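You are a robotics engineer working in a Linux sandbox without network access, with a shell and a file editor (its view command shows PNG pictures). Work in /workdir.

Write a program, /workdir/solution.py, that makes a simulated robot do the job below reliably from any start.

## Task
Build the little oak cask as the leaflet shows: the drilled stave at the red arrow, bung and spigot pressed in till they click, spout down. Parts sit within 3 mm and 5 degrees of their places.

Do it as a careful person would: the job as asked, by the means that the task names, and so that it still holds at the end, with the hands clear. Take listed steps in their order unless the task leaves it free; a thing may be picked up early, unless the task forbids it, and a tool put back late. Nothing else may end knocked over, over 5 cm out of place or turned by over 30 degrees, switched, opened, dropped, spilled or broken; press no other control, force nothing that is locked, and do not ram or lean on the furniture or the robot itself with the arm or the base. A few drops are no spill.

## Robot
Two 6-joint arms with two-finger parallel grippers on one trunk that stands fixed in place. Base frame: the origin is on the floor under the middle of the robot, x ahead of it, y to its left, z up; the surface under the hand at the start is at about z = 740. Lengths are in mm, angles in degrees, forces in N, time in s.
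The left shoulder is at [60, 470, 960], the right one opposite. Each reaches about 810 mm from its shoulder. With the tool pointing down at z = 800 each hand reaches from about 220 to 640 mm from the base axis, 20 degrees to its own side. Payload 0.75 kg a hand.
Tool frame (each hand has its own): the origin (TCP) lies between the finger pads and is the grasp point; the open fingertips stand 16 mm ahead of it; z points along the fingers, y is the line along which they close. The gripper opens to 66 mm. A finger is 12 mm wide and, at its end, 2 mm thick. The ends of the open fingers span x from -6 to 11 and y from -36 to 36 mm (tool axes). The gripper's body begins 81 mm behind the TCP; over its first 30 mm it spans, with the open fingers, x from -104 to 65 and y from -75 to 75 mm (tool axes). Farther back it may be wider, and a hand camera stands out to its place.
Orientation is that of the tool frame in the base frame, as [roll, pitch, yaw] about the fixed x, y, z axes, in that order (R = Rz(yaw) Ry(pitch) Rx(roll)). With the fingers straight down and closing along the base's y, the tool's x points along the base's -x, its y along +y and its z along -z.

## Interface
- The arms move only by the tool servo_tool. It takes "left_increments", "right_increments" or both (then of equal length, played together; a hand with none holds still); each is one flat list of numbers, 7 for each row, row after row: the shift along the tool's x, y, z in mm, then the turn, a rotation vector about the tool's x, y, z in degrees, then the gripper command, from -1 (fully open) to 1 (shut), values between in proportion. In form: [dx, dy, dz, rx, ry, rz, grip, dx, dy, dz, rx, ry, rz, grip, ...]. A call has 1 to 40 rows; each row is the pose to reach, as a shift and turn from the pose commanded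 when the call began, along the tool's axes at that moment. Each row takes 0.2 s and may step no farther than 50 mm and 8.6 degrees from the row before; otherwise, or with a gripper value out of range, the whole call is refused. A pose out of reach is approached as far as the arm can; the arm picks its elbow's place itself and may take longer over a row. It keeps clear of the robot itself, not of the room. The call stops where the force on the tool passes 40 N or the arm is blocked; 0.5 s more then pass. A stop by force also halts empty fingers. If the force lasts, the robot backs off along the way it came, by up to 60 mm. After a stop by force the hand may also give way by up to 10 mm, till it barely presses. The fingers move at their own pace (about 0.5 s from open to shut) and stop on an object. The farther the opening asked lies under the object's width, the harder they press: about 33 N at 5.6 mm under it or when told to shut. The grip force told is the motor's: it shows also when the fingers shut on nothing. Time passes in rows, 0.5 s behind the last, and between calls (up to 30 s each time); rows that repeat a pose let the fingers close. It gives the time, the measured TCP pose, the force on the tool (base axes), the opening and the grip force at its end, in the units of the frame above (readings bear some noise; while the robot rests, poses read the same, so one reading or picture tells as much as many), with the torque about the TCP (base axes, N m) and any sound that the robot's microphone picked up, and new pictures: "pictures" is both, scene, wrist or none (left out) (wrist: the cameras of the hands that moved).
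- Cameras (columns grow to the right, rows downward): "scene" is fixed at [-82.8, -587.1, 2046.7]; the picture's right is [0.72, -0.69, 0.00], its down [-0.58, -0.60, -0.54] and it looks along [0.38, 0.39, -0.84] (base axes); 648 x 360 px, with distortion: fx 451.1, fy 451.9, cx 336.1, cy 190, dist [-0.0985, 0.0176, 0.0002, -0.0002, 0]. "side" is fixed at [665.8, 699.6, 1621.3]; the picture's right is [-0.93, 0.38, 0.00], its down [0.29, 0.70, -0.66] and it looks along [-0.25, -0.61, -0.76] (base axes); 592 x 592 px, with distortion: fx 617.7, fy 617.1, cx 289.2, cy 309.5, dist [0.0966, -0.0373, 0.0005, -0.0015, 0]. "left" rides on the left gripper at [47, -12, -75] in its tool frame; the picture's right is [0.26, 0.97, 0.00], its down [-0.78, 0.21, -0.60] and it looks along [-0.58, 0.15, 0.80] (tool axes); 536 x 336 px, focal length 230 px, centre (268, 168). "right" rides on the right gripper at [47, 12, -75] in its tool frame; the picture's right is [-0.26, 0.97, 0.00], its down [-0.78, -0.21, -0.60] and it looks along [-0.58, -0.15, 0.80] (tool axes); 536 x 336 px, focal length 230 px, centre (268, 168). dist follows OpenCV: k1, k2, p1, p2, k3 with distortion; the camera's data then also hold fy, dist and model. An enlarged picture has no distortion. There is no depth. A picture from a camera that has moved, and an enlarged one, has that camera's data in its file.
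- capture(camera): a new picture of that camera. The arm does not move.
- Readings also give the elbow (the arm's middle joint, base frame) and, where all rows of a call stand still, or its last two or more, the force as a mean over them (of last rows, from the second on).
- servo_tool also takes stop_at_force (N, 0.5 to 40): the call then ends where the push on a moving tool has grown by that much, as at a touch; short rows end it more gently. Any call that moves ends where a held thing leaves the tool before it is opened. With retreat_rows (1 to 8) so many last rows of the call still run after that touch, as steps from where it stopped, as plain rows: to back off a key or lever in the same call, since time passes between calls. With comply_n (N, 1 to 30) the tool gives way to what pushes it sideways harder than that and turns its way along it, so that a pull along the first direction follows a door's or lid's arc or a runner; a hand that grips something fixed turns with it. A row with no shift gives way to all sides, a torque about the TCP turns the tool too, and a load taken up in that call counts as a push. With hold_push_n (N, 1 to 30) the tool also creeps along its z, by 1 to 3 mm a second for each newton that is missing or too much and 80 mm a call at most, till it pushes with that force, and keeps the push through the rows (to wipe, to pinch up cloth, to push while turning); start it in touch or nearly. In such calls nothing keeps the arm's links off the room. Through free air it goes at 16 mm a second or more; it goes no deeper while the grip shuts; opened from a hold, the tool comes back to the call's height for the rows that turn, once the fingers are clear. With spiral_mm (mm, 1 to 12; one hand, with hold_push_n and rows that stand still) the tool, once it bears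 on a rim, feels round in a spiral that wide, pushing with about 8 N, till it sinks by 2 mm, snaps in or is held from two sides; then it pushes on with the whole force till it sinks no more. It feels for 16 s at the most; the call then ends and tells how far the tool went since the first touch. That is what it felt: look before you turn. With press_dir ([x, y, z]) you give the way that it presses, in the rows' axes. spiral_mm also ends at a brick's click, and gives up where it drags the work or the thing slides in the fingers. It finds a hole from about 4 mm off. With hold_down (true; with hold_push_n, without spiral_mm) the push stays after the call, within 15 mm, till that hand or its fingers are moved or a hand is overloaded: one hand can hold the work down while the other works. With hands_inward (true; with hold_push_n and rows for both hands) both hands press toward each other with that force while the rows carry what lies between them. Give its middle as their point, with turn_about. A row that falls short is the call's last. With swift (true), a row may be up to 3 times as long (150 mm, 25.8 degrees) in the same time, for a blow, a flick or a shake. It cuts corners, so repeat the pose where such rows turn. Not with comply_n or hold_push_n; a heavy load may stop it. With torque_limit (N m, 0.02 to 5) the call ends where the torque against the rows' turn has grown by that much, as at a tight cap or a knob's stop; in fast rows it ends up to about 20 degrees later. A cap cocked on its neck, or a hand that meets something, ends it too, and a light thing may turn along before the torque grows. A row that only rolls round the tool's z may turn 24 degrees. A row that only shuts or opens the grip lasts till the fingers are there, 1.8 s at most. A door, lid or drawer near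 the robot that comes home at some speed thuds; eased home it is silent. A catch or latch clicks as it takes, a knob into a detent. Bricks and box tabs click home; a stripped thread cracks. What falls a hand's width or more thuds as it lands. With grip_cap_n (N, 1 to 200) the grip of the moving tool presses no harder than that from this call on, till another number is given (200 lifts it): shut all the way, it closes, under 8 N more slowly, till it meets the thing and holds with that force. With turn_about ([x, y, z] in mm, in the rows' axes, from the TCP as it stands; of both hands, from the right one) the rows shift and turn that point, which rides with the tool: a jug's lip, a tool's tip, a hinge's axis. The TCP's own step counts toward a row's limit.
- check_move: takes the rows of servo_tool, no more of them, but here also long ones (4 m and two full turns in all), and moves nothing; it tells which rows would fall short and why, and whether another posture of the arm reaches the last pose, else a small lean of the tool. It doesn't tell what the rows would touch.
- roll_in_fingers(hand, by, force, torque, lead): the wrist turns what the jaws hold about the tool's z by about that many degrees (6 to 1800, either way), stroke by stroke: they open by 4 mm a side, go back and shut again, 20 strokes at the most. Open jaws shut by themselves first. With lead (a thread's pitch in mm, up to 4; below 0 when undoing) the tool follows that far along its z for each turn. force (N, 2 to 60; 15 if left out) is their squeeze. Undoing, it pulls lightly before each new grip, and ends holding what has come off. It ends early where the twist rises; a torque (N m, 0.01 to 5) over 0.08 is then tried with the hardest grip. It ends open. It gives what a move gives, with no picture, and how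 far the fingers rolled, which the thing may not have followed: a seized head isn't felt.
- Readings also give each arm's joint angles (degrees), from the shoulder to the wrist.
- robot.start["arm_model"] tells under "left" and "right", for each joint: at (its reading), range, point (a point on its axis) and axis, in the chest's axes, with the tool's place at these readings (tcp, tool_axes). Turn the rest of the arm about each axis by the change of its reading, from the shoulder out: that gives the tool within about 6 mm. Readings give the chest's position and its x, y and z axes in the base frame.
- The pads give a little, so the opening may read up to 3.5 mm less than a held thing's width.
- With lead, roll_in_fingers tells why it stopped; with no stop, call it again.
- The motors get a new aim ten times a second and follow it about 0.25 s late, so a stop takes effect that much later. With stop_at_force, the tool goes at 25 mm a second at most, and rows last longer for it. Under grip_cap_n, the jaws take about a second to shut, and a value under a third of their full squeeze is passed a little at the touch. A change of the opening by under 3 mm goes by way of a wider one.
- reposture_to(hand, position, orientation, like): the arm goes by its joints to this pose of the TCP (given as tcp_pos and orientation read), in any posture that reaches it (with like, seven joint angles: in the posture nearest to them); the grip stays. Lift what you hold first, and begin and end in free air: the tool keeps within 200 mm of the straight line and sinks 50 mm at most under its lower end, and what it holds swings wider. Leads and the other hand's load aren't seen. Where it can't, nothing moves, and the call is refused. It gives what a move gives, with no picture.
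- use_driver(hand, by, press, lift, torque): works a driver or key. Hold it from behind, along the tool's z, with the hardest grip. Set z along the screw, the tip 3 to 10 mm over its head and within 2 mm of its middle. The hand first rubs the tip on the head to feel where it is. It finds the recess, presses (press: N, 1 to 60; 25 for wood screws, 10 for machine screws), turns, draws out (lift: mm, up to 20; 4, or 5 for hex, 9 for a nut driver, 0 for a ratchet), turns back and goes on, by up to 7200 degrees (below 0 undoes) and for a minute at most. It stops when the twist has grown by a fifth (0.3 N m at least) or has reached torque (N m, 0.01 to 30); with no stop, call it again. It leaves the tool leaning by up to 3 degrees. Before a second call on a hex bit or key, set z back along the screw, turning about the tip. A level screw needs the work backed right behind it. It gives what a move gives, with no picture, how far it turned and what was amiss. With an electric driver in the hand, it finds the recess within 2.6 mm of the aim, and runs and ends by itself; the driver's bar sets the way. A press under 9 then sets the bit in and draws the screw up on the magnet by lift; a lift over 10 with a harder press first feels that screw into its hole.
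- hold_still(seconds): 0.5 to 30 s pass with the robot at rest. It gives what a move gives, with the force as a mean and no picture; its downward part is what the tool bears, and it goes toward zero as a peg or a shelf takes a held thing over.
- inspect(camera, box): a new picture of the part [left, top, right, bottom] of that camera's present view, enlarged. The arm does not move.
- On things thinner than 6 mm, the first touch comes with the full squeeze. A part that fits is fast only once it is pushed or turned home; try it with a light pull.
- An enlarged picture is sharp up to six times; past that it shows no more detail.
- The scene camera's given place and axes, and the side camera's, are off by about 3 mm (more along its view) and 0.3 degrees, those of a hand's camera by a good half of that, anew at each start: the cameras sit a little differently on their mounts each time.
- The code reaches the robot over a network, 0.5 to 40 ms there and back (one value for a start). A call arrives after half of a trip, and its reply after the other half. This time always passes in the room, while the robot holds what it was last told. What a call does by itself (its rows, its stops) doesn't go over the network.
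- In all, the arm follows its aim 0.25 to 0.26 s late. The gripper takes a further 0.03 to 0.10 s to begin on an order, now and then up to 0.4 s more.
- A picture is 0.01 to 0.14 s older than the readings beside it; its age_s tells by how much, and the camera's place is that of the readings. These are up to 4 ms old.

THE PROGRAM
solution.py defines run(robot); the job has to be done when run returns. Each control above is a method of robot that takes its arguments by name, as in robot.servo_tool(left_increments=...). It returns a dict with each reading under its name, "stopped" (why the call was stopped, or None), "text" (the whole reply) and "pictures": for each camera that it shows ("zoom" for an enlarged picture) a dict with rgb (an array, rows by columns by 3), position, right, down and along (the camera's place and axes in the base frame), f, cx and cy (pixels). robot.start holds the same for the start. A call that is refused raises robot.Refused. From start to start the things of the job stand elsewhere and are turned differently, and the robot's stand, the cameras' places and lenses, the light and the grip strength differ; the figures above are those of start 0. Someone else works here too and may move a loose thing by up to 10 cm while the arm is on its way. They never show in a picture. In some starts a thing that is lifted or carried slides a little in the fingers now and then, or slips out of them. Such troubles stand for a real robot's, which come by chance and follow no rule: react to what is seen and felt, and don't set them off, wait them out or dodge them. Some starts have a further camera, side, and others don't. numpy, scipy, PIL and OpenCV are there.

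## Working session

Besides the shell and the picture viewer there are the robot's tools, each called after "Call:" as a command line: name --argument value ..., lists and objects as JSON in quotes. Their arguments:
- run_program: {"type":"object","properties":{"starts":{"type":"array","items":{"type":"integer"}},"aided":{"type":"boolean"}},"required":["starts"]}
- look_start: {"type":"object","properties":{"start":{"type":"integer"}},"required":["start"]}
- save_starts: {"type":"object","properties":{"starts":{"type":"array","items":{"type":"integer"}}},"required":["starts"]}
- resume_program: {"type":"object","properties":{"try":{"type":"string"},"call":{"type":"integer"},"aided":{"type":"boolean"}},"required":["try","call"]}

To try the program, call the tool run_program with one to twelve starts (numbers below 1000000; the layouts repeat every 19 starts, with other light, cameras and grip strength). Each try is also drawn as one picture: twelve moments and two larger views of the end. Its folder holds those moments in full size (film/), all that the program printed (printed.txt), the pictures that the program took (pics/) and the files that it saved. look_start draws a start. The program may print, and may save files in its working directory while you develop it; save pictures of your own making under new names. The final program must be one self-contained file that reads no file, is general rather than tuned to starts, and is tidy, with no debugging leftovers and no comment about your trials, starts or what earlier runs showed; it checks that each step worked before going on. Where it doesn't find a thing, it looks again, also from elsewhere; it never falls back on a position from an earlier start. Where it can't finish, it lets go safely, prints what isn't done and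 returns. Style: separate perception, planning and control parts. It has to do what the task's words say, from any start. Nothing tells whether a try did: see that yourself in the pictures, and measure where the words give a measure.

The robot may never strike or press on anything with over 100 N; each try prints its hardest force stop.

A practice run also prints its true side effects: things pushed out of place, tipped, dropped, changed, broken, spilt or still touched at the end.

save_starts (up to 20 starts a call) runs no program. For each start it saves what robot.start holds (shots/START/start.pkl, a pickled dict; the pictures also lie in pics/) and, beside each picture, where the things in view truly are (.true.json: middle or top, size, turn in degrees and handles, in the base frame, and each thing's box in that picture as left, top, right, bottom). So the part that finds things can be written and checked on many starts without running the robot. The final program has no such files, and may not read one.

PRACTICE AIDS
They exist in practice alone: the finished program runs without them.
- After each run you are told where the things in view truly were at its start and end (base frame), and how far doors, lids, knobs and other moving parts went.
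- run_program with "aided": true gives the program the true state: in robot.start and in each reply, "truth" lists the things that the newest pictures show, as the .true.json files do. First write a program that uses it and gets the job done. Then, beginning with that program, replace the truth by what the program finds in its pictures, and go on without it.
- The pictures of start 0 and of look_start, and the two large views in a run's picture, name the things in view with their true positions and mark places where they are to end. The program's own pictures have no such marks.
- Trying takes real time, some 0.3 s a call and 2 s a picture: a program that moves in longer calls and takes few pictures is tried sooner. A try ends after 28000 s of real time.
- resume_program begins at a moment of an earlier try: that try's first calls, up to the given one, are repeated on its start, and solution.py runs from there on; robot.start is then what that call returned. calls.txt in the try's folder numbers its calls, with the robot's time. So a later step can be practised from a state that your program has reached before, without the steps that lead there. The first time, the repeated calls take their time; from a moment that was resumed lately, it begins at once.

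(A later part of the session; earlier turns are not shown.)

```bash
cd /workdir && sed -n 380,711p src/g2_grips.py
```

```text
                return part
        return None

    def _passes(self, thing, givers, takers):
        """Yield (cost, giver, taker, strains) for the pairs of grips that may meet."""
        reach = {}

        def strains_of(grip):
            if id(grip) not in reach:
                reach[id(grip)] = self._meeting_strain(thing.shape, grip)
            return reach[id(grip)]

        for giver in givers:
            others = [taker for taker in takers if taker.hand != giver.hand]
            for taker, room in zip(others, self._room_between(giver, others) if others else ()):
                if room > 12:
                    strains = strains_of(giver) + strains_of(taker)
                    count = np.isfinite(strains).sum()
                    if count:
                        yield HAND_OVER_COST + 0.08 * (FAR - room) + 1 / count + strains.min(), giver, taker, strains

    def chain(self, thing, firsts, lasts):
        """The cheapest row of grips from one of the firsts to a family of the lasts.

        Returns (cost, first grip, the grip that takes over from it or None, where they meet) or None.
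        """
        kind, last_cost = KINDS[thing.name], {(grip.hand, grip.family): grip.cost for grip in lasts}
        direct = [(grip.cost + last_cost[grip.hand, grip.family], grip, None, None)
                  for grip in firsts if (grip.hand, grip.family) in last_cost]
        best = min(direct, key=lambda plan: plan[0], default=None)
        if not firsts or not lasts or (best and best[0] < 2.5 + min(g.cost for g in firsts) + min(last_cost.values())):
            return best
        for most in (10, 30):
            takers = [replace(grip, pose=spin @ grip.pose) for grip in varied(lasts, most) for spin in kind.spins[::3]]
            found = self._best_pass(thing, varied(firsts, most), takers)
            if found or best:
                return min(filter(None, (best, found)), key=lambda plan: plan[0])
        return self._best_pass(thing, varied(firsts, 10), self._middles(thing, takers))

    def _middles(self, thing, lasts):
        """Some firm grips, each with the cost of one or two passes from it to a last; a high one if there are none."""
        firm = [replace(grip, hand=hand) for hand in HANDS for grip in KINDS[thing.name].all_grips() if grip.cost < 0.25]
        middles = [firm[k] for k in self.planner.random.permutation(len(firm))[:140]]
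        onward = {id(grip): 16.0 for grip in middles}
        for _ in range(2):
            for cost, last, middle, strains in self._passes(thing, varied(lasts, 12), middles):
                if np.isfinite(strains).sum() > 3:
                    onward[id(middle)] = min(onward[id(middle)], cost + last.cost)
            lasts = [replace(grip, cost=grip.cost + onward[id(grip)]) for grip in middles]
        return lasts

    def _best_pass(self, thing, givers, takers):
        plans = [(giver.cost + cost + taker.cost, giver, taker, strains)
                 for cost, giver, taker, strains in self._passes(thing, givers, takers)]
        for cost, giver, taker, strains in sorted(plans, key=lambda plan: plan[0])[:25]:
            part = self.meeting(thing, giver, taker, strains)
            if part is not None:
                return cost, giver, taker, part
        return None


def varied(grips, most):
    """The cheapest grips of each hand, leaving out those much like a cheaper one."""
    chosen = []
    for hand in HANDS:
        own = [grip for grip in grips if grip.hand == hand]
        if own:
            places = apply(np.array([grip.pose for grip in own]), np.array([0 * X, -50 * Z, 30 * X])).reshape(-1, 9)
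            chosen += [own[k] for k in distinct(places, -np.array([grip.cost for grip in own]), 24, most)]
    return chosen


# ======================================================================================
# Planning: pressing on a part, and laying it down.
# ======================================================================================


@dataclass
class Touch:
    """Shut fingertips that come along a way to a point and then go on by a shift, all in a part's frame.

    choice tells which of the points on offer it is.
    """
    hand: str
    choice: int
    pose: np.ndarray
    point: np.ndarray
    way: np.ndarray
    shift: np.ndarray


def pressing_points(thing, seat):
    """Where a part that hangs short of its seat is pressed."""
    if thing.name in HOOPS or thing.name == "lid":
        radius, height = (thing.shape.corners[:, 0].max() - 0.5, thing.shape.corners[:, 2].max())
        rim = circle(44, 7.3, 36) if thing.name == "lid" else circle(radius, height, 36)
        return apply(thing.pose, rim[np.argsort(-apply(thing.pose, rim)[:, 2])[:7]])
    ends = {"stick": 120 * Z, "bung": 14.1 * Z, "spigot": -39.1 * X}
    return apply(thing.pose, np.array([ends.get(seat.name, [-2.5, 0, STAVE_HEIGHT])]))


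class TouchPlanner:
    def __init__(self, grips):
        self.grips, self.planner, self.world, self.random = grips, grips.planner, grips.world, grips.planner.random

    def touch(self, thing, points, way, shifts, costs=0.0, count=4000, spare=0.0, slack=0.0, most_slant=62):
        """The best way to come along way to one of these points, each with its shift and its cost; or None.

        On the way there, the hand keeps farther from the part by spare.
        """
        which = self.random.integers(len(points), size=count)
        tools = frame(0 * Z, way + 0.75 * self.random.normal(size=(count, 3)), self.random.normal(size=(count, 3)))
        corners = apply(tools, FINGERTIPS)
        foremost = np.exp(corners @ way - (corners @ way).max(1, keepdims=True))
        tools = pose(points[which] - (corners * foremost[..., None]).sum(1) / foremost.sum(1, keepdims=True)) @ tools
        slant = angle(tools[:, :3, 2], way)
        costs = np.where(slant < most_slant, slant / 40, np.inf) + np.broadcast_to(costs, len(points))[which]
        stages = [pose(-4 * way) @ tools, pose(-14 * way) @ tools, pose(-14 * way) @ tools @ pose(-STAND_OFF * Z),
                  *[pose(share * shifts[which]) @ tools for share in (1, 0.5, 0)]]
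        obstacles, found = self.planner.room([thing]) + [STAND], []
        for hand in HANDS:
            own = costs + self.grips.strain_at(hand, *stages, slack=slack)
            for batch in cheapest_first(own, 100, count // 5):
                room = np.min([hand_clearance(stage[batch], 0, obstacles) + 1.5 for stage in stages]
                              + [hand_clearance(stage[batch], 0, [thing]) + 2 - spare for stage in stages[:2]], 0)
                room[clearance(LIMB, self.planner.forearms(hand, self.world.posture(hand, tools[batch])), obstacles) < 12] = 0
                found += [(own[k] + 0.3 * max(4 - free, 0), hand, k) for k, free in zip(batch, room) if free > 1]
                if sum(other == hand for _, other, _ in found) > 10:
                    break
        if not found:
            return None
        _, hand, k = min(found)
        back = inv(thing.pose)
        return Touch(hand, which[k], back @ tools[k], apply(back, points[which[k]]), *[way, shifts[which[k]]] @ thing.pose[:3, :3])

    def resting_place(self, thing, count=20000):
        """A tool pose at which the held part hangs low over a free spot of the mat or the table; or None."""
        hand, world = thing.holder, self.world
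        side = 1 if hand == "left" else -1
        spots = self.random.uniform([-150, 130], [40, 500], (count, 2)) * [1, side]
        in_hand = inv(world.tool(hand)) @ thing.pose
        parts = pose(np.c_[spots, floor_heights(spots)], Rotation.random(count, self.random).as_matrix())
        parts = world.kit.pose @ parts @ pose(-thing.shape.centre)
        bodies = [Body("", thing.shape, in_hand), *hand_bodies(hand, np.eye(4), world.opening[hand] + 12)]
        corners = np.vstack([apply(body.pose, body.shape.corners[::len(body.shape.corners) // 48 + 1]) for body in bodies])
        floors = apply(parts, thing.shape.centre)[:, 2]
        lifts = floors - apply(parts @ inv(in_hand), corners)[..., 2].min(1) + 5
        tools = pose(np.outer(lifts, Z)) @ parts @ inv(in_hand)
        costs = lifts / 8 + 10 * (parts[:, 2, 2] < 0) * (thing.name == "lid") + self.grips.strain_at(hand, tools, pose(50 * Z) @ tools)
        obstacles = self.planner.room()
        for batch in cheapest_first(costs, 100, 1500):
            joints = world.posture(hand, tools[batch])
            free = ((self.planner.arm_clearance(hand, joints, obstacles[1:], FULL_OPENING) > 12)
                    & (self.planner.arm_clearance(hand, joints, obstacles[:1]) > -3))
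            if free.any():
                return tools[batch[free][0]]
        return None


# ======================================================================================
# Planning: shoving or dragging a lying part to where it can be gripped.
# ======================================================================================

SHOVING_GAP = 10.0
# At more slant it is no longer the pads that touch, but the smooth backs of the fingers.
MOST_SLANT_FOR_FRICTION = 32


def pushed(shape, at, contact, step):
    """How a lying shape slides and turns if a point of it is made to take a small level step."""
    turning = (shape.radius * (0.57 if shape in (STAVE, TAP_STAVE, STICK) else 0.8)) ** 2
    across = np.cross(Z, contact - apply(at, shape.centre))
    radians = (dot(across, step) / (turning + dot(across, across)))[..., None]
    return shape.nudged(at, np.concatenate([step - radians * across, np.degrees(radians) * Z], -1))


def shoved(world, thing, points, shifts, steps=8):
    """Where a lying part gets to if a fingertip starts beside it at each point and goes on by a level shift.

    A part beyond the mat slides along the mat's edge when it meets it.
    """
    def inmost(at):
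        corners = apply(at, thing.shape.corners)
        beyond = apply(inv(world.kit.pose), corners)[..., 0] - MAT.corners[:, 0].max()
        return corners[np.arange(len(at)), beyond.argmin(1)], beyond.min(1)

    step = unit(shifts) * np.maximum(norm(shifts) - SHOVING_GAP, 0)[:, None] / steps
    at, contact = np.tile(thing.pose, (len(points), 1, 1)), points + SHOVING_GAP * unit(shifts)
    is_beyond = inmost(at)[1][0] > -3
    for k in range(steps):
        at = pushed(thing.shape, at, contact + k * step, step)
        if is_beyond:
            corners, beyond = inmost(at)
            at = pushed(thing.shape, at, corners, np.outer(np.maximum(-beyond, 0), world.kit.pose[:3, 0]))
    return at


@contextmanager
def supposing(thing, at):
    """Plan as if a part lay at another pose."""
    real, thing.pose = thing.pose, at
    try:
        yield
    finally:
        thing.pose = real


@dataclass
class Shift:
    """A touch that moves a part, whether it does so from on top, where the part gets to, and how unwelcome it is."""
    touch: Touch
    is_drag: bool
    end: np.ndarray
    cost: float


class ShiftPlanner:
    def __init__(self, touches):
        self.touches, self.grips, self.planner = touches, touches.grips, touches.planner
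        self.world, self.random = touches.world, touches.random

    def _share_off_mat(self, thing, poses, by=0.0):
        """The share of a part that lies farther than so much beyond the mat's edge."""
        points = apply(self.world.on_kit(poses), thing.shape.points[::7])
        return (MAT.distance(points * [1, 1, 0] + (MAT_LEVEL - 1) * Z) > by).mean(-1)

    def _hindrance(self, thing, poses, overlap=0.0):
        """How far a lying part is from what it may run into, at each of these poses; it may overlap the mat by so much."""
        obstacles = self.planner.room([thing])[1:]
        if self._share_off_mat(thing, thing.pose) > 0.88:
            obstacles.append(Body("mat", MAT, self.world.kit.pose).grown(-overlap))
        return clearance(thing.shape, pose(3 * Z) @ poses, obstacles)

    def _overreach(self, thing, poses):
        """How hard it is for the arms to reach a lying part from above and past the cask, at each of these poses."""
        grips = np.array([grip.pose for grip in KINDS[thing.name].all_grips()])
        _, slope, rise = (thing.pose @ grips)[:, 2, :3].T
        from_above = grips[np.argsort(np.abs(slope) + 2 * np.maximum(rise + 0.55, 0))[:60]]
        wrists, palms = (apply(poses, apply(from_above, -share * HAND_LENGTH * Z)) for share in (1, 0.5))
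        spans = np.min([norm(wrists - shoulder) + 0.3 * np.maximum(shoulder[2] - wrists[..., 2], 0)
                        for shoulder in SHOULDER.values()], 0)
        to_cask = norm((palms - self.world.kit.pose[:3, 3])[..., :2])
        return (np.maximum(spans - 560, 0) + np.maximum(145 - to_cask, 0)).min(1) / 14

    def awkwardness(self, thing, poses):
        """How hard a part is to grip after it has been pushed to each of these poses: for reach and for room."""
        to_edge = apply(self.world.on_kit(poses), thing.shape.centre)[:, 0] - TABLE_EDGE
        off_mat, well_off_mat = (self._share_off_mat(thing, poses, by) for by in (0, 45))
        return (self._overreach(thing, poses) + np.maximum(14 - self._hindrance(thing, poses), 0) / 5
                + 4 * np.maximum(off_mat - 0.4, 0) + 8 * np.maximum(off_mat - well_off_mat - 0.5, 0)
                + np.maximum(70 - to_edge, 0) / 4)

    def _gains(self, thing, middles, ends):
        """How much less awkward a part is at the end of each of these ways; -inf where it isn't free to go."""
        now = thing.pose[None]
        room = np.minimum(self._hindrance(thing, middles, 5), self._hindrance(thing, ends, 5))
        is_free = room > min(self._hindrance(thing, now, 5)[0], 6) - 2
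        in_reach = self._overreach(thing, ends) < max(self._overreach(thing, now)[0] + 0.7, 1.5)
        return np.where(is_free & in_reach, self.awkwardness(thing, now) - self.awkwardness(thing, ends), -np.inf)

    def _feasible(self, thing, is_drag, points, shifts, risks, **limits):
        """Yield those of these moves that a hand can make and that end differently, the most promising first."""
        tips = np.array([points, points + shifts])
        room = np.min([body.distance(tips) for body in self.planner.room([thing])[1:]], (0, 1))
        reach = np.min([norm(tips - shoulder).max(0) for shoulder in SHOULDER.values()], 0)
        points, shifts, risks = (column[np.isfinite(risks) & (room > 3) & (reach < 785)] for column in (points, shifts, risks))
        if not len(points):
            return
        middles, ends = (pose(part) @ thing.pose if is_drag else shoved(self.world, thing, points, part)
                         for part in (shifts / 2, shifts))
        risks = risks + norm(shifts) / 100
        costs, corners = risks - self._gains(thing, middles, ends), apply(ends, thing.shape.corners[::5])
        left = np.flatnonzero(costs < 4)
        while len(left):
            is_alike = norm(corners[left] - corners[left[costs[left].argmin()]]).max(1) < 18
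            some, left = left[is_alike], left[~is_alike]
            touch = self.touches.touch(thing, points[some], -Z, shifts[some], costs[some], 1000, **limits)
            if touch:
                yield Shift(touch, is_drag, ends[some[touch.choice]], risks[some[touch.choice]])

    def _shoves(self, thing, count=2000):
        """Pushes from low beside a part's outline, about square to it."""
        corners = apply(thing.pose, thing.shape.corners)
        outline = corners[ConvexHull(corners[:, :2]).vertices] * [1, 1, 0]
        sides = np.roll(outline, -1, 0) - outline
        k = self.random.choice(len(sides), count, p=norm(sides) / norm(sides).sum())
        inward = np.cross(Z, unit(sides[k]))
        ways = unit(inward + unit(sides[k]) * self.random.uniform(-0.6, 0.6, (count, 1)))
        points = outline[k] + sides[k] * self.random.random((count, 1))
        skin = apply(thing.pose, np.vstack([solid.skin for solid in thing.shape.bulk]))
        bottoms = np.array([skin[norm((skin - point)[:, :2]) < 22, 2].min() for point in points])
        points += np.outer(bottoms + self.random.uniform(2.5, 6, count), Z) - ways * self.random.uniform(7, 22, (count, 1))
        shifts = ways * self.random.uniform(25, 85, (count, 1))
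        turns = (shoved(self.world, thing, points, shifts) @ inv(thing.pose))[:, :3, :3]
        is_square = angle(shifts, (turns @ inward[..., None])[..., 0]) < 38
        toward_end = np.abs((points + SHOVING_GAP * ways - thing.centre) @ thing.pose[:3, 2])
        may_slip_off = np.clip((toward_end - 55) / 10, 0, 1.3) * (1 - (ways @ thing.pose[:3, 2]) ** 2)
        risks = np.where(is_square, 0.5 + may_slip_off, np.inf)
        return self._feasible(thing, False, points, shifts, risks, spare=4, slack=SLACKS[1])

    def _drags(self, thing, count=1200):
        """Touches on top of a stave that lies flat, which take it along by friction."""
        if "stave" not in thing.name or abs(thing.pose[2, 0]) < 0.8:
            return ()
        heights = self.random.uniform(20, 130, count)
        tops = np.where(thing.pose[2, 0] < 0, STAVE_INSIDE, stave_radius(heights) - SLOT_RADIUS)
        points = apply(thing.pose, np.outer(tops, X) + np.outer(heights, Z))
        shifts = heading(self.random.uniform(0, 360, count)) * self.random.uniform(15, 85, (count, 1))
        return self._feasible(thing, True, points, shifts, np.abs(heights - 72) / 80, most_slant=MOST_SLANT_FOR_FRICTION)

    def _trouble(self, thing):
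        """How hard a lying part is to take: by its best grip and, as there may be none, by its awkwardness."""
        costs = [grip.cost for grip in self.grips.ways_to_take(thing, [])]
        return min([*costs, 7]) + self.awkwardness(thing, thing.pose[None])[0] / 2

    def _best(self, thing, distrust, depth):
        """The first of the best row of up to so many shifts, or None. Its cost includes the trouble that is left."""
        shifts = [shift for means in (self._drags, self._shoves) for shift in itertools.islice(means(thing), 2 + 2 * depth)]
        for shift in shifts:
            with supposing(thing, shift.end):
                further = depth > 1 and self._best(thing, distrust, depth - 1)
                shift.cost += distrust * shift.is_drag + min(self._trouble(thing), further.cost if further else np.inf)
        return min(shifts, key=lambda shift: shift.cost, default=None)

    def plan(self, thing, least_gain, distrust):
        """A shift that lessens the trouble with a part by so much, or None; distrust counts against drags."""
        if self.grips.stands_in_a_hole(thing):
            return None
        shift = self._best(thing, distrust, 1)
        if shift and shift.cost > 8:
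            shift = self._best(thing, distrust, 2)
        return shift if shift and shift.cost < self._trouble(thing) - least_gain else None
```

```bash
cd /workdir && cat src/k_job.py
```

```text
# ======================================================================================
# The job, in the leaflet's order.
# ======================================================================================

STAVE_ORDER = (TAP_SLOT, 0, 36, -36, 72, -72, 108, -108, 144, -144)
MOST_MOVES, MOST_SETBACKS = 40, 12
AWKWARD, AWKWARD_FOR_A_STAVE = 4.5, 3.3
# The spigot is pushed level, and the loose cask would slide away from much force.
BUNG_FORCES, SPIGOT_FORCES = (7, 12, 16, 20, 25, 31), (5, 6.2, 7.3, 8.3, 9.3)


def cask_seats(kit):
    """The seats in three stages: of the parts that stand in the base, of those that go on from above, of the spigot."""
    top = pose(BASE_TOP * Z)
    standing = [Seat("stick", kit, top @ pose(-15 * Z), -Z, 0 * Z, 15)]
    standing += [Seat("tap stave" if slot == TAP_SLOT else "stave", kit, top @ turn(slot * Z) @ pose(SLOT_RADIUS * X),
                      -Z, -TENON_LENGTH * Z, TENON_LENGTH, (0, 4, 7), (0, 5, 10), 14 * X * (k > 1))
                 for k, slot in enumerate(STAVE_ORDER)]
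    later = []
    for name, (_, _, ledge) in zip(HOOPS, STAVE_STEPS):
        drop = STAVE_HEIGHT - ledge - 0.7
        later.append(Seat(name, kit, top @ pose((ledge + 0.7) * Z), -Z, 0 * Z, drop, tuple(drop - np.array([14, 11, 8, 6, 4.5])),
                          tuple(np.linspace(0, drop, round(drop / 7) + 1)), has_play=True))
    lid = Seat("lid", kit, top @ pose(STAVE_HEIGHT * Z), -Z, -8 * Z, 8, has_play=True)
    bung = Seat("bung", kit, pose(23 * Z), -Z, -15 * Z, 15, perches=(0, 5, 10), on=lid, clicking=BUNG_FORCES)
    spigot = Seat("spigot", kit, standing[1].goal @ pose(TAP_HOLE) @ turn(180 * Z), X, 13 * X, 13,
                  perches=(0, 4, 8), clicking=SPIGOT_FORCES)
    return standing, [*later, lid, bung], [spigot]


class Job:
    def __init__(self, robot):
        self.robot, self.world = robot, World(robot.start)
        self.planner = Planner(self.world)
        self.grips = GripPlanner(self.planner)
        self.touches = TouchPlanner(self.grips)
        self.shifts = ShiftPlanner(self.touches)
        self.mover = Mover(robot, self.planner)
        self.eyes = Eyes(self.mover)
        self.scout, self.hands = Scout(self.eyes), Hands(self.eyes)
        self.stages = cask_seats(self.world.kit)
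        self.seats = [seat for stage in self.stages for seat in stage]
        self.tally, self.shunned = Counter(), []

    def last_grips(self, thing, seat):
        """The grips that can seat a part; after setbacks their costs are stirred, so that others get their turn."""
        stir = 0.4 * min(self.tally["setbacks"], 5)
        return [replace(grip, cost=grip.cost + stir * self.planner.random.random())
                for grip in self.grips.ways_to_seat(thing, seat)]

    def choose(self, loose, lasts):
        """The part to take next: the highest free one, unless it is awkward to grip or has given trouble."""
        rated = {}
        for pinned, thing in sorted(((self.grips.is_pinned(thing), thing) for thing in loose),
                                    key=lambda entry: (entry[0], -entry[1].centre[2])):
            costs = [grip.cost for grip in self.grips.ways_to_take(thing, lasts, self.shunned)]
            rated[thing] = min([*costs, 6]) + 6 * pinned + 3 * self.tally[thing]
            if rated[thing] < 1.3:
                break
        return min(rated, key=rated.get)

    def loose_parts(self, name):
        """The loose parts of a name; those that aren't known are looked for first."""
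        def known():
            return [thing for thing in self.world.named(name) if not thing.seated]

        if name == "tap stave" and not known():
            self.scout.find_tap_stave()
        if not known():
            self.scout.seek(name)
        elif name == "stave" and self.scout.lacking(name) and len(known()) % 3 == 0:
            self.scout.take_stock(USUAL_ZONES[name], [name], 6)
        if not known():
            raise Setback(f"no {name} is to be seen")
        return known()

    def fetch(self, seat):
        """Take up a part for a seat; one that is stuck in the seat comes first, and one that is home stays."""
        loose = self.loose_parts(seat.name)
        loose = [thing for thing in loose if norm(thing.centre - apply(seat.at(0), thing.shape.centre)) < 30] or loose
        if seat.is_home(loose[0].pose):
            seat.thing = loose[0]
            return
        lasts = self.last_grips(loose[0], seat)
        if not lasts:
            raise Setback(f"no hand can reach the place of the {seat.name}")
        thing = self.choose(loose, lasts)
        self.check_on(thing)
        firsts = (self.grips.ways_to_take(thing, lasts, self.shunned)
                  or self.grips.ways_to_take(thing, lasts, self.shunned, 20000))
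        plan = self.grips.chain(thing, firsts, lasts)
        bearable = (AWKWARD_FOR_A_STAVE if "stave" in thing.name else AWKWARD) + 0.4 * self.tally["shifts"]
        excess = plan[1].cost - bearable if plan else np.inf
        if excess > 0 and self.shift(thing, 0.3 if excess < 1.2 else -1.5 - self.tally[thing]):
            return self.check_on(thing, 2)
        if not plan:
            self.tally[thing] += 1
            raise Setback(f"the {thing.name} can be neither gripped nor pushed")
        self.shunned.append(thing.pose @ plan[1].pose)
        self.tally["passes"] = self.tally["planned as last"] = 0
        self.hands.take(thing, plan[1])

    def shift(self, thing, least_gain):
        """Drag or push a lying part to where it gives less trouble by so much. Returns whether there was a way."""
        shift = self.shifts.plan(thing, least_gain, 0.7 * self.tally["drags in a row"])
        if shift:
            self.tally["shifts"] += 1
            self.tally["drags in a row"] = shift.is_drag * (self.tally["drags in a row"] + 1)
            (self.hands.drag if shift.is_drag else self.hands.shove)(thing, shift.touch)
        return bool(shift)

    def check_on(self, thing, count=1):
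        """Make sure of where a loose part lies; with a further view if it seems to have moved."""
        before = thing.pose
        self.world.loosen(thing, doubt(1.5, 1.5))
        studies = self.eyes.studies(thing, hand_near(thing.centre), spots_on(thing))
        views = first_finds(studies, 1)
        if views and (count > 1 or self.tally["setbacks"] or lie_apart(before, thing.pose, 5, 6)):
            count = 2
            views += first_finds(studies, 1)
        if len(views) < count:
            raise Lost(thing)
        self.eyes.check_ends(thing, views)
        if norm(thing.centre - apply(before, thing.shape.centre)) > 5 and not self.grips.is_borne(thing):
            raise Lost(thing)

    def deliver(self, thing, seat):
        """Seat a held part, or else pass it to a better grip, or else lay it down."""
        grip, passes = self.hands.grip_on(thing), self.tally["passes"]
        slacks = SLACKS[1:] if passes > 1 or self.tally["planned as last"] else SLACKS[1:2]
        placing = next(filter(None, (self.grips.placings(grip.hand, thing, [grip], seat, slack)[0] for slack in slacks)), None)
        if placing and self.tally["insertions"] < 3:
            self.tally["insertions"] += 1
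            if Insertion(self.hands, thing, seat, placing).run(self.tally["misfits"] > 0):
                return
            self.tally.update(("misfits", "setbacks"))
        self.tally["insertions"] = 0
        lasts = self.last_grips(thing, seat)
        plan = self.grips.chain(thing, [grip], lasts) if passes < 5 else None
        if plan:
            self.tally["passes"] += 1
            self.tally["planned as last"] = any((last.hand, last.family) == (plan[2].hand, plan[2].family) for last in lasts)
            return self.hands.pass_on(thing, *plan[2:])
        self.lay_down(thing)

    def lay_down(self, thing):
        tool = self.touches.resting_place(thing)
        if tool is None:
            raise Setback(f"no place to lay the {thing.name} down")
        self.hands.lay_down(thing, tool)

    def settle(self, seat):
        """Check a part that has been let go. If it isn't home, press on it; if that doesn't help, take it anew."""
        thing, presses = seat.thing, self.tally["presses"]
        if seat.has_clicked:
            self.world.put(thing, seat.at(0), doubt(1, 1))
            return self.world.count_as_seated(thing)
        self.eyes.examine(seat)
        if seat.is_off_centre(thing.pose) and self.tally["centrings"] < 3:
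            self.tally["centrings"] += 1
            grips = self.grips.ways_to_take(thing, [])
            if grips:
                return self.hands.centre(seat, min(grips, key=lambda grip: grip.cost))
        lacks_click = seat.clicking and presses < 3
        if seat.is_home(thing.pose, min(0.3 * presses, 0.9)) and not lacks_click:
            if "stave" in thing.name:
                self.world.put(thing, seat.at(0), doubt(0.2, 0.2))
            return self.world.count_as_seated(thing)
        short = seat.miss(thing.pose)[0]
        if thing.name not in HOOPS and (presses % 4 == 3 or (short < 1 and not lacks_click)):
            seat.thing = None
        self.tally["presses"] += 1
        if seat.thing:
            points = pressing_points(thing, seat)
            shifts = np.tile(np.clip(short, 0, 8) * seat.inward, (len(points), 1))
            touch = self.touches.touch(thing, points, seat.inward, shifts)
            if not touch:
                raise Setback(f"no hand can press on the {thing.name}")
            has_clicked = self.hands.press(thing, touch, seat.clicking or SEATING_FORCES[:presses + 1])
            seat.has_clicked = has_clicked and bool(seat.clicking)

    def advance(self, seat):
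        """Bring a seat's part one move nearer to it. Returns whether the seat is filled."""
        held = [thing for thing in self.world.things if thing.holder]
        self.planner.unseen_height = 50 if any(map(self.scout.lacking, KINDS)) else 12
        if held:
            self.deliver(held[0], seat)
        elif seat.thing in self.world.things:
            self.settle(seat)
        else:
            self.fetch(seat)
        return seat.is_filled

    def recover(self, thing):
        """Find a part again that was lost sight of."""
        if thing.holder:
            self.world.loosen(thing, AFTER_A_CARRY)
            self.tally["doubts"] += 1
            if self.tally["doubts"] % 3 and self.eyes.find_in_hand(thing):
                return
            self.lay_down(thing)
        for seat in self.seats:
            if seat.thing is thing:
                seat.thing = None
        self.scout.seek_around(thing)

    def persist(self, move, *arguments):
        """Repeat a move, through setbacks, till it reports success. Returns whether it did."""
        self.tally, self.shunned, lost = Counter(), [], None
        for _ in range(MOST_MOVES):
            try:
                if lost:
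                    thing, lost = lost, None
                    self.recover(thing)
                if move(*arguments):
                    return True
            except (Setback, self.robot.Refused) as setback:
                print(f"Setback: {setback}.")
                lost = getattr(setback, "thing", None)
                self.tally["setbacks"] += 1
                if self.tally["setbacks"] > MOST_SETBACKS:
                    break
        return False

    def review(self, stage):
        """Look over the parts of a stage that can come loose, but for the stick, which the staves hide."""
        seats = [seat for seat in stage if seat.name != "stick" and not seat.clicking]
        for seat in self.eyes.review(seats) if seats else ():
            self.world.count_as_seated(seat.thing, False)
        return True

    def prepare(self):
        return self.persist(self.scout.get_bearings) and self.persist(self.scout.survey)

    def assemble(self):
        """Fill the seats in their order; after each stage, look it over and mend what has come loose."""
        def fill(stage):
            return all(seat.is_filled or self.persist(self.advance, seat) for seat in stage)

        return all(fill(stage) and self.persist(self.review, stage) and fill(stage) for stage in self.stages)

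    def withdraw(self):
        """Lay down what is held, and bring both arms clear."""
        for thing in [thing for thing in self.world.things if thing.holder]:
            self.lay_down(thing)
        for hand in HANDS:
            self.mover.park(hand)
        return True


def run(robot):
    job = Job(robot)
    if job.prepare():
        job.assemble()
    job.persist(job.withdraw)
    undone = [seat.name + (" not clicked home" if seat.is_filled else " not in place")
              for seat in job.seats if not seat.is_filled or (seat.clicking and not seat.has_clicked)]
    print("Not done: " + ", ".join(undone) + "." if undone else "The cask is built.")
```

```bash
cd /workdir && cat src/i_eyes.py
```

```text
# ======================================================================================
# Looking: choosing pictures, and keeping the world up to date with them.
# ======================================================================================

# Zones of the table, as their corners in the kit's frame.
LEFT_ZONE, RIGHT_ZONE = np.array([[-235, 70], [235, 530]]), np.array([[-215, -440], [150, -80]])
HOLDER_ZONE, MIDDLE_ZONE = np.array([[-240, 110], [-100, 250]]), np.array([[-240, -140], [190, 140]])
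REST_ZONE = np.array([[-200, -55], [-95, 55]])
WIDE_ZONES = (MIDDLE_ZONE, np.array([[-240, 0], [280, 600]]), np.array([[-240, -560], [280, 0]]))
USUAL_ZONES = {"stave": LEFT_ZONE, "tap stave": LEFT_ZONE, "stick": HOLDER_ZONE, "bung": HOLDER_ZONE,
               "spigot": REST_ZONE, "lid": RIGHT_ZONE, **dict.fromkeys(HOOPS, RIGHT_ZONE)}
HOMES = {"stick": pose(STICK_HOLDER), "bung": pose([-160, 187.1, -17.8]), "spigot": pose(SPIGOT_REST)}
LEAST_SCORES = {"stick": 20, "bung": 12, "spigot": 15, "lid": 40, **dict.fromkeys(HOOPS, 40)}
# The least score, share and lead of a fit that is believed.
AS_EXPECTED, CLEARLY, BEYOND_DOUBT = (2.0, 0.45, 0.0), (8.0, 0.45, 1.5), (12.0, 0.5, 2.0)
PLAIN_SCORE = 22
IN_A_NEW_GRIP = doubt([2.5, 1.2, 2.5], 4.5)
# How far from a part, and how steeply from above, a hand's camera looks at it.
CLOSE_UP = (170, 280), (10, 85)


def within(zone, point):
    return ((point[:2] > zone[0]) & (point[:2] < zone[1])).all()


def spots_on(thing, centre=None, reach=60, most=24):
    """Some edge points of a thing: all over it, or near a point."""
    points = apply(thing.pose, thing.shape.points)
    if centre is not None:
        away = norm(points - centre)
        points = points[away < max(reach, away.min() + 15)]
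    return points[::len(points) // most + 1]


def ways_to_hang(thing, tool, opening):
    """Poses that a held part can slip into: swung about the line between the pads; a stave, also flat against them."""
    pads, closing = pose(apply(tool, PAD)), tool[:3, 1]
    starts = [thing.pose]
    if "stave" in thing.name:
        across = thing.pose[:3, int(opening > 22)]
        flats = [pads @ turn(angle(side, closing) * unit(np.cross(side, closing))) @ inv(pads) @ thing.pose
                 for side in (across, -across) if angle(side, closing) < 110]
        flats = [pose(closing * ((pads - flat)[:3, 3] @ closing)) @ flat for flat in flats]
        starts = flats + starts * int(10 < angle(across, closing) < 170)
    return [pads @ turn(swing * closing) @ inv(pads) @ start for start in starts for swing in range(-110, 111, 10)]


def hand_near(point):
    return "left" if point[1] > 0 else "right"


def first_finds(studies, count):
    """The first so many views that showed a thing, allowing for two that didn't."""
    return list(itertools.islice(filter(None, itertools.islice(studies, count + 2)), count))


class Eyes:
    def __init__(self, mover):
        self.mover, self.planner, self.world = mover, mover.planner, mover.world
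        self.fixed = [name for name in FIXED_CAMERAS if name in self.world.mounts]

    def look(self, camera, things=(), around=None, **search):
        """Take a picture and measure the kit and these things. Returns the view and all that was found."""
        view = self.mover.picture(camera, around)
        found = [self.world.kit] if self.world.measure(camera, view, self.world.kit, enough=(30, 0.52)) else []
        return view, found + [thing for thing in things if self.world.measure(camera, view, thing, **search)]

    def look_closely(self, camera, things, spots, **search):
        """The same with an enlarged picture of the spots; no picture is taken if the camera can't show them."""
        outlook = self.mover.outlook(camera)
        shown = spots[outlook.shows(spots, self.world.things)]
        if len(shown) < 3 or (camera in HANDS and norm(shown - outlook.eye).min() > 400):
            return None, []
        return self.look(camera, things, np.vstack([shown, ball(shown.mean(0), 55)]), **search)

    def find_near(self, camera, view, thing, leeway):
        """Seek a thing in a view that should show it well, farther from its supposed place than its doubt allows."""
        if view.shows(spots_on(thing, most=60), self.world.things).mean() < 0.2:
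            return None
        self.world.loosen(thing, leeway)
        fit = self.world.measure(camera, view, thing, BEYOND_DOUBT, samples=5000)
        if not fit:
            self.world.loosen(thing, -leeway)
        return fit or (thing.holder and self.find_swung(camera, view, thing))

    def find_swung(self, camera, view, thing):
        """Seek a held part wherever it can have slipped to between the pads."""
        world, tool, fits = self.world, self.world.tool(thing.holder), []
        others = [other for other in world.things if other is not thing]
        for at in ways_to_hang(thing, tool, world.opening[thing.holder]):
            spread = hinged(doubt(4, 4), apply(at, thing.shape.centre) - apply(tool, PAD))
            fits.append(locate([view], Body("", thing.shape, at), spread, others, 2, 500))
        best = max(fits, key=lambda fit: fit.score)
        if best.score < PLAIN_SCORE or best.share < 0.52:
            return None
        world.put(thing, best.pose, IN_A_NEW_GRIP, thing.holder)
        return world.measure(camera, view, thing, AS_EXPECTED) or best

    def glance(self, hand, thing, sure, **search):
        """Measure a held part from where a hand is; unless it shows plainly, allow that it has swung."""
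        view = self.look(hand)[0]
        fit = self.world.measure(hand, view, thing, sure, **search)
        is_plain = fit and (fit.score > PLAIN_SCORE or "stave" not in thing.name)
        return fit if is_plain else self.find_swung(hand, view, thing) or fit

    def _move_to_see(self, hand, spots, known, distances, elevations, avoid):
        world, planner = self.world, self.planner
        opening = world.opening[hand] if world.held_by(hand) else FULL_OPENING
        for attempt in range(4):
            if attempt == 2:
                self.mover.make_way(hand)
            scenery = [thing for thing in world.things if thing.holder != hand] + world.arm(OTHER[hand])
            found = planner.viewpoint(hand, spots, known, scenery, planner.surroundings(hand) + list(avoid),
                                      distances, elevations, opening)
            route = planner.route(hand, found[0], opening) if found and found[1] > 0 else None
            if route is not None:
                self.mover.travel(hand, route, None if world.held_by(hand) else opening)
                return True
        return False

    def tour(self, hand, spots, distances, elevations, avoid=(), known=0.1):
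        """Bring a hand's camera to one viewpoint after another, each adding most to what is known of the spots.

        The more is known of them at first, the less a view of a few new spots counts against a view of many.
        """
        known = np.tile(known * np.eye(3), (len(spots), 1, 1))
        while self._move_to_see(hand, spots, known, distances, elevations, avoid):
            outlook = self.mover.outlook(hand)
            known += bearing_information(outlook.eye, spots) * outlook.shows(spots, self.world.things)[:, None, None]
            yield

    def studies(self, thing, hand, spots, hosts=(), avoid=(), may_have_moved=True):
        """Measure a thing from ever new viewpoints; yields each view in the kit's frame, or None if it isn't found."""
        leeway = doubt(4, 5)
        for _ in self.tour(hand, spots, *CLOSE_UP, avoid, 0.7):
            whole, found = self.look(hand, [thing], sure=CLEARLY)
            if thing not in found and may_have_moved and self.find_near(hand, whole, thing, leeway):
                found.append(thing)
            close, also = self.look_closely(hand, [*hosts, thing], spots, sure=AS_EXPECTED if thing in found else CLEARLY)
            if thing in found + also:
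                yield (close or whole).seen_from(self.world.kit.pose)
            else:
                leeway = doubt(8, 12)
                yield None

    def watch(self, thing, seat, spots, hosts=()):
        """Measure a held part in one camera after another, till its tip's place is well known.

        Returns whether any camera found it.
        """
        seen = False
        for camera in (OTHER[thing.holder], *reversed(self.fixed), thing.holder):
            seen |= thing in self.look_closely(camera, [*hosts, thing], spots)[1]
            if seen and self.world.doubt_between(thing, seat.tip, seat.host) < 0.4:
                break
        return seen

    def find_in_hand(self, thing):
        """Measure how a part sits in the hand; if need be, hold it up in the middle. Returns whether it was found."""
        hand = thing.holder

        def is_found():
            return bool(self.glance(hand, thing, CLEARLY, samples=5000)
                        or first_finds(self.studies(thing, OTHER[hand], spots_on(thing)), 1))

        is_at_the_cask = norm(self.world.on_kit(thing.pose)[:2, 3]) < 85
        if not is_at_the_cask and is_found():
            return True
        self.mover.park(OTHER[hand])
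        self.mover.go(hand, SHOWING[hand])
        return is_found()

    def others_on_kit(self, thing):
        back = inv(self.world.kit.pose)
        return [other.moved(back) for other in self.world.things if other is not thing]

    def check_ends(self, thing, views):
        """Turn a part over or end for end if the views, in the kit's frame, show it so. Returns whether they do."""
        world, shape, others, fits = self.world, thing.shape, self.others_on_kit(thing), []
        if shape not in LOOK_ALIKES or not views:
            return False
        for at in world.on_kit(thing.pose) @ LOOK_ALIKES[shape]:
            fit = locate(views, Body("", shape, at), doubt(3, 3), others, 2, 400)
            fits.append(replace(fit, score=fit.score + shade_score(views, Body("", shape, fit.pose), others)))
        best = max(fits, key=lambda fit: fit.score)
        if best.score < 1.05 * fits[0].score + 4:
            return False
        world.put(thing, world.kit.pose @ best.pose, doubt(2, 2), thing.holder)
        return True

    def _views_at_hand(self, spots, cameras):
        looks = [self.look_closely(camera, (), spots) for camera in cameras]
        return [view.seen_from(self.world.kit.pose) for view, found in looks if found]

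    def _views_around(self, spots, count):
        return [view for hand in HANDS for _ in itertools.islice(self.tour(hand, spots, (200, 300), (10, 70)), count)
                for view in self._views_at_hand(spots, [hand])]

    def _fit_in_seat(self, seat, views):
        """The best pose, in the kit's frame, for a part that is in its seat or caught on its way there."""
        others, shape = self.others_on_kit(seat.thing), seat.thing.shape
        lever = self.world.on_kit(seat.at(0))[:3, :3] @ (shape.centre - seat.tip)
        spread = doubt([1.5, 1.5, 3], [3, 3, 1]) if seat.has_play else hinged(doubt(1.8, 3), lever)
        fits = []
        for height in seat.perches:
            fits.append(locate(views, Body("", shape, self.world.on_kit(seat.at(height))), spread, others, 2, 600))
            if fits[0].share > 0.6 and fits[0].score > 45:
                break
        return max(fits, key=lambda fit: fit.score)

    def examine(self, seat):
        """Measure the part that has been let go at a seat; with more views unless it is plainly home."""
        thing, world = seat.thing, self.world
        spots = np.vstack([spots_on(Body("", thing.shape, seat.at(height))) for height in (0, seat.perches[-1])])
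        views = self._views_at_hand(spots, (*HANDS, *self.fixed))
        fit = self._fit_in_seat(seat, views)
        if len(views) < 2 or fit.share < 0.5 or not seat.is_home(world.kit.pose @ fit.pose):
            fit = self._fit_in_seat(seat, views + self._views_around(spots, 1))
        if fit.share < 0.35:
            raise Lost(thing)
        world.put(thing, world.kit.pose @ fit.pose, fit.spread + doubt(0.3, 0.3))

    def review(self, seats):
        """Those of the filled seats whose parts now seem to be out of place."""
        spots = np.vstack([spots_on(seat.thing, most=8) for seat in seats])
        views = self._views_around(spots, 2) + self._views_at_hand(spots, self.fixed)

        def is_amiss(seat):
            fit = self._fit_in_seat(seat, views)
            at = self.world.kit.pose @ fit.pose
            return fit.in_sight > 40 and (fit.share < 0.35 or not seat.is_home(at, 0.8) or seat.is_off_centre(at))

        return list(filter(is_amiss, seats))


class Scout:
    """Finds the kit and the parts whose places aren't known."""

    def __init__(self, eyes):
        self.eyes, self.mover, self.planner, self.world = eyes, eyes.mover, eyes.planner, eyes.world
        self.searches = Counter()

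    def get_bearings(self):
        """Find the kit and the leaflet, and learn how each arm differs from its readings."""
        world, mover = self.world, self.mover
        for hand in HANDS:
            world.measure_fingers(hand, mover.picture(hand))
            mover.regain_aim(hand)
            mover.follow(hand, REST[hand])
        table = apply(IN_FRONT, box(-240, 330, -450, 450, TABLE_LEVEL, 10))
        views = [(camera, mover.picture(camera, table)) for camera in self.eyes.fixed]
        if not [1 for camera, view in views if world.measure(camera, view, world.kit, samples=8000)]:
            raise Setback("the kit isn't to be seen")
        if not world.named("leaflet"):
            leaflet = world.add("leaflet", LEAFLET, world.kit.pose @ pose([190, 0, TABLE_LEVEL]),
                                doubt([20, 35, 2], [0.3, 1.5, 9]))
            world.measure(*views[0], leaflet)
        base = spots_on(world.kit, world.kit.pose[:3, 3], 120)
        for hand in HANDS:
            found = 0
            for _ in itertools.islice(self.eyes.tour(hand, base, (270, 360), (45, 85)), 5):
                view = mover.picture(hand)
                world.measure_fingers(hand, view)
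                found += bool(world.measure(hand, view, world.kit, (30, 0.4, 5), samples=5000))
                if found == 2:
                    break
            mover.park(hand)
        return True

    def _gather_views(self, zone, count):
        """Views of a zone from several sides, in the kit's frame."""
        world, eyes = self.world, self.eyes
        hand = hand_near(apply(world.kit.pose, np.r_[zone.mean(0), 0]))
        self.mover.park(OTHER[hand])
        spots = np.stack(np.meshgrid(*np.linspace(*zone, 9).T), -1).reshape(-1, 2)
        spots = apply(world.kit.pose, np.c_[spots, floor_heights(spots) + 30])
        around, views = spots if np.ptp(zone, axis=0).max() < 200 else None, []
        for _ in itertools.islice(eyes.tour(hand, spots, (240, 380), (50, 88)), count + 2):
            view, found = eyes.look(hand, around=around)
            views += [view.seen_from(world.kit.pose)] if found else []
            if len(views) == count:
                break
        self.mover.park(hand)
        return views + [eyes.look(camera, around=spots)[0].seen_from(world.kit.pose) for camera in eyes.fixed]

    def lacking(self, name):
        """How many parts of this name are nowhere in the world; the tap stave counts as a stave."""
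        if "stave" in name:
            return 10 - len(self.world.named("stave") + self.world.named("tap stave"))
        return 1 - len(self.world.named(name))

    def _check_known(self, zone, views):
        """Correct or forget the loose parts in a zone. Returns all that is known, in the kit's frame."""
        world = self.world
        bodies = {thing: thing.moved(inv(world.kit.pose)) for thing in world.things}
        for thing, body in list(bodies.items()):
            if thing.name in KINDS and not thing.seated and within(zone, body.centre):
                fit = refine(views, body, doubt(2, 2), [other for other in bodies.values() if other is not body])
                if fit.share >= 0.42:
                    body.pose = fit.pose
                    world.put(thing, world.kit.pose @ fit.pose, fit.spread + doubt(1, 1))
                elif fit.in_sight > 20:
                    world.forget(thing)
                    del bodies[thing]
        return bodies.values()

    def take_stock(self, zone, names, count, last_places=()):
        """Look over a zone: check the loose parts known there, and seek the lacking ones of these names."""
        world, views = self.world, self._gather_views(zone, count)
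        search = Search(views, self._check_known(zone, views))

        def add(name, fit):
            thing = world.add(name, KINDS[name].shape, world.kit.pose @ fit.pose, fit.spread + doubt(1, 1))
            if name == "stave":
                thing.drilled = drilled_score(views, fit.pose, search.known)
            else:
                search.explain(Body(name, thing.shape, fit.pose))

        def near_last_places(shape):
            return [locate(views, Body("", shape, at), doubt(10, 10), search.known, samples=6000).pose for at in last_places]

        for name in [name for name in HOMES if name in names and self.lacking(name)]:
            fit = search.fit(KINDS[name].shape, HOMES[name])
            if fit.score > LEAST_SCORES[name] and fit.share > 0.5:
                add(name, fit)
        if any("stave" in name for name in names) and self.lacking("stave"):
            for fit in search.staves(self.lacking("stave"), near_last_places(STAVE)):
                add("stave", fit)
        for name in [name for name in names if name in LEAST_SCORES and self.lacking(name)]:
            shape = KINDS[name].shape
            nearby = near_last_places(shape) + ([HOMES[name]] if name in HOMES else [])
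            fits = [search.fit(shape, at) for at in (*nearby, *search.resting(shape, KINDS[name].rests, zone))]
            if name in HOOPS:
                fits = [fit for fit in fits if hoop_metal(views, Body(name, shape, fit.pose), search.known) == name]
            best = max(fits, key=lambda fit: fit.score, default=None)
            if best and best.score > LEAST_SCORES[name]:
                add(name, best)

    def survey(self):
        """The first look over the whole table."""
        self.take_stock(RIGHT_ZONE, ["lid", *HOOPS], 4)
        self.take_stock(LEFT_ZONE, ["stick", "stave"], 8)
        self.planner.unseen_height = 12
        self.take_stock(HOLDER_ZONE, ["stick", "bung"], 3)
        self.take_stock(REST_ZONE, ["spigot"], 2)
        return True

    def seek(self, name):
        """Look for a part where it usually is; when asked again, in one wider zone after another."""
        zones = (USUAL_ZONES[name], *WIDE_ZONES)
        self.searches[name] += 1
        self.take_stock(zones[(self.searches[name] - 1) % len(zones)], [name], 6)

    def seek_around(self, thing):
        """Give up what was known of a part, and look for it around its last place."""
        at = self.world.on_kit(thing.pose)
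        self.world.forget(thing)
        zone = np.clip(apply(at, thing.shape.centre)[:2] + [[-150], [150]], *WORK_SPACE[:, :2])
        self.take_stock(zone, [thing.name], 5, [at])

    def find_tap_stave(self):
        """Look closely at the staves, the likeliest first, till one shows the tap hole."""
        eyes = self.eyes
        for thing in sorted(self.world.named("stave"), key=lambda thing: -thing.drilled):
            views = first_finds(eyes.studies(thing, hand_near(thing.centre), spots_on(thing, apply(thing.pose, TAP_HOLE))), 2)
            eyes.check_ends(thing, views)
            thing.drilled = drilled_score(views, self.world.on_kit(thing.pose), [thing.moved(inv(self.world.kit.pose)),
                                                                                 *eyes.others_on_kit(thing)])
            if thing.drilled > 5:
                thing.name, thing.shape = "tap stave", TAP_STAVE
                return
```

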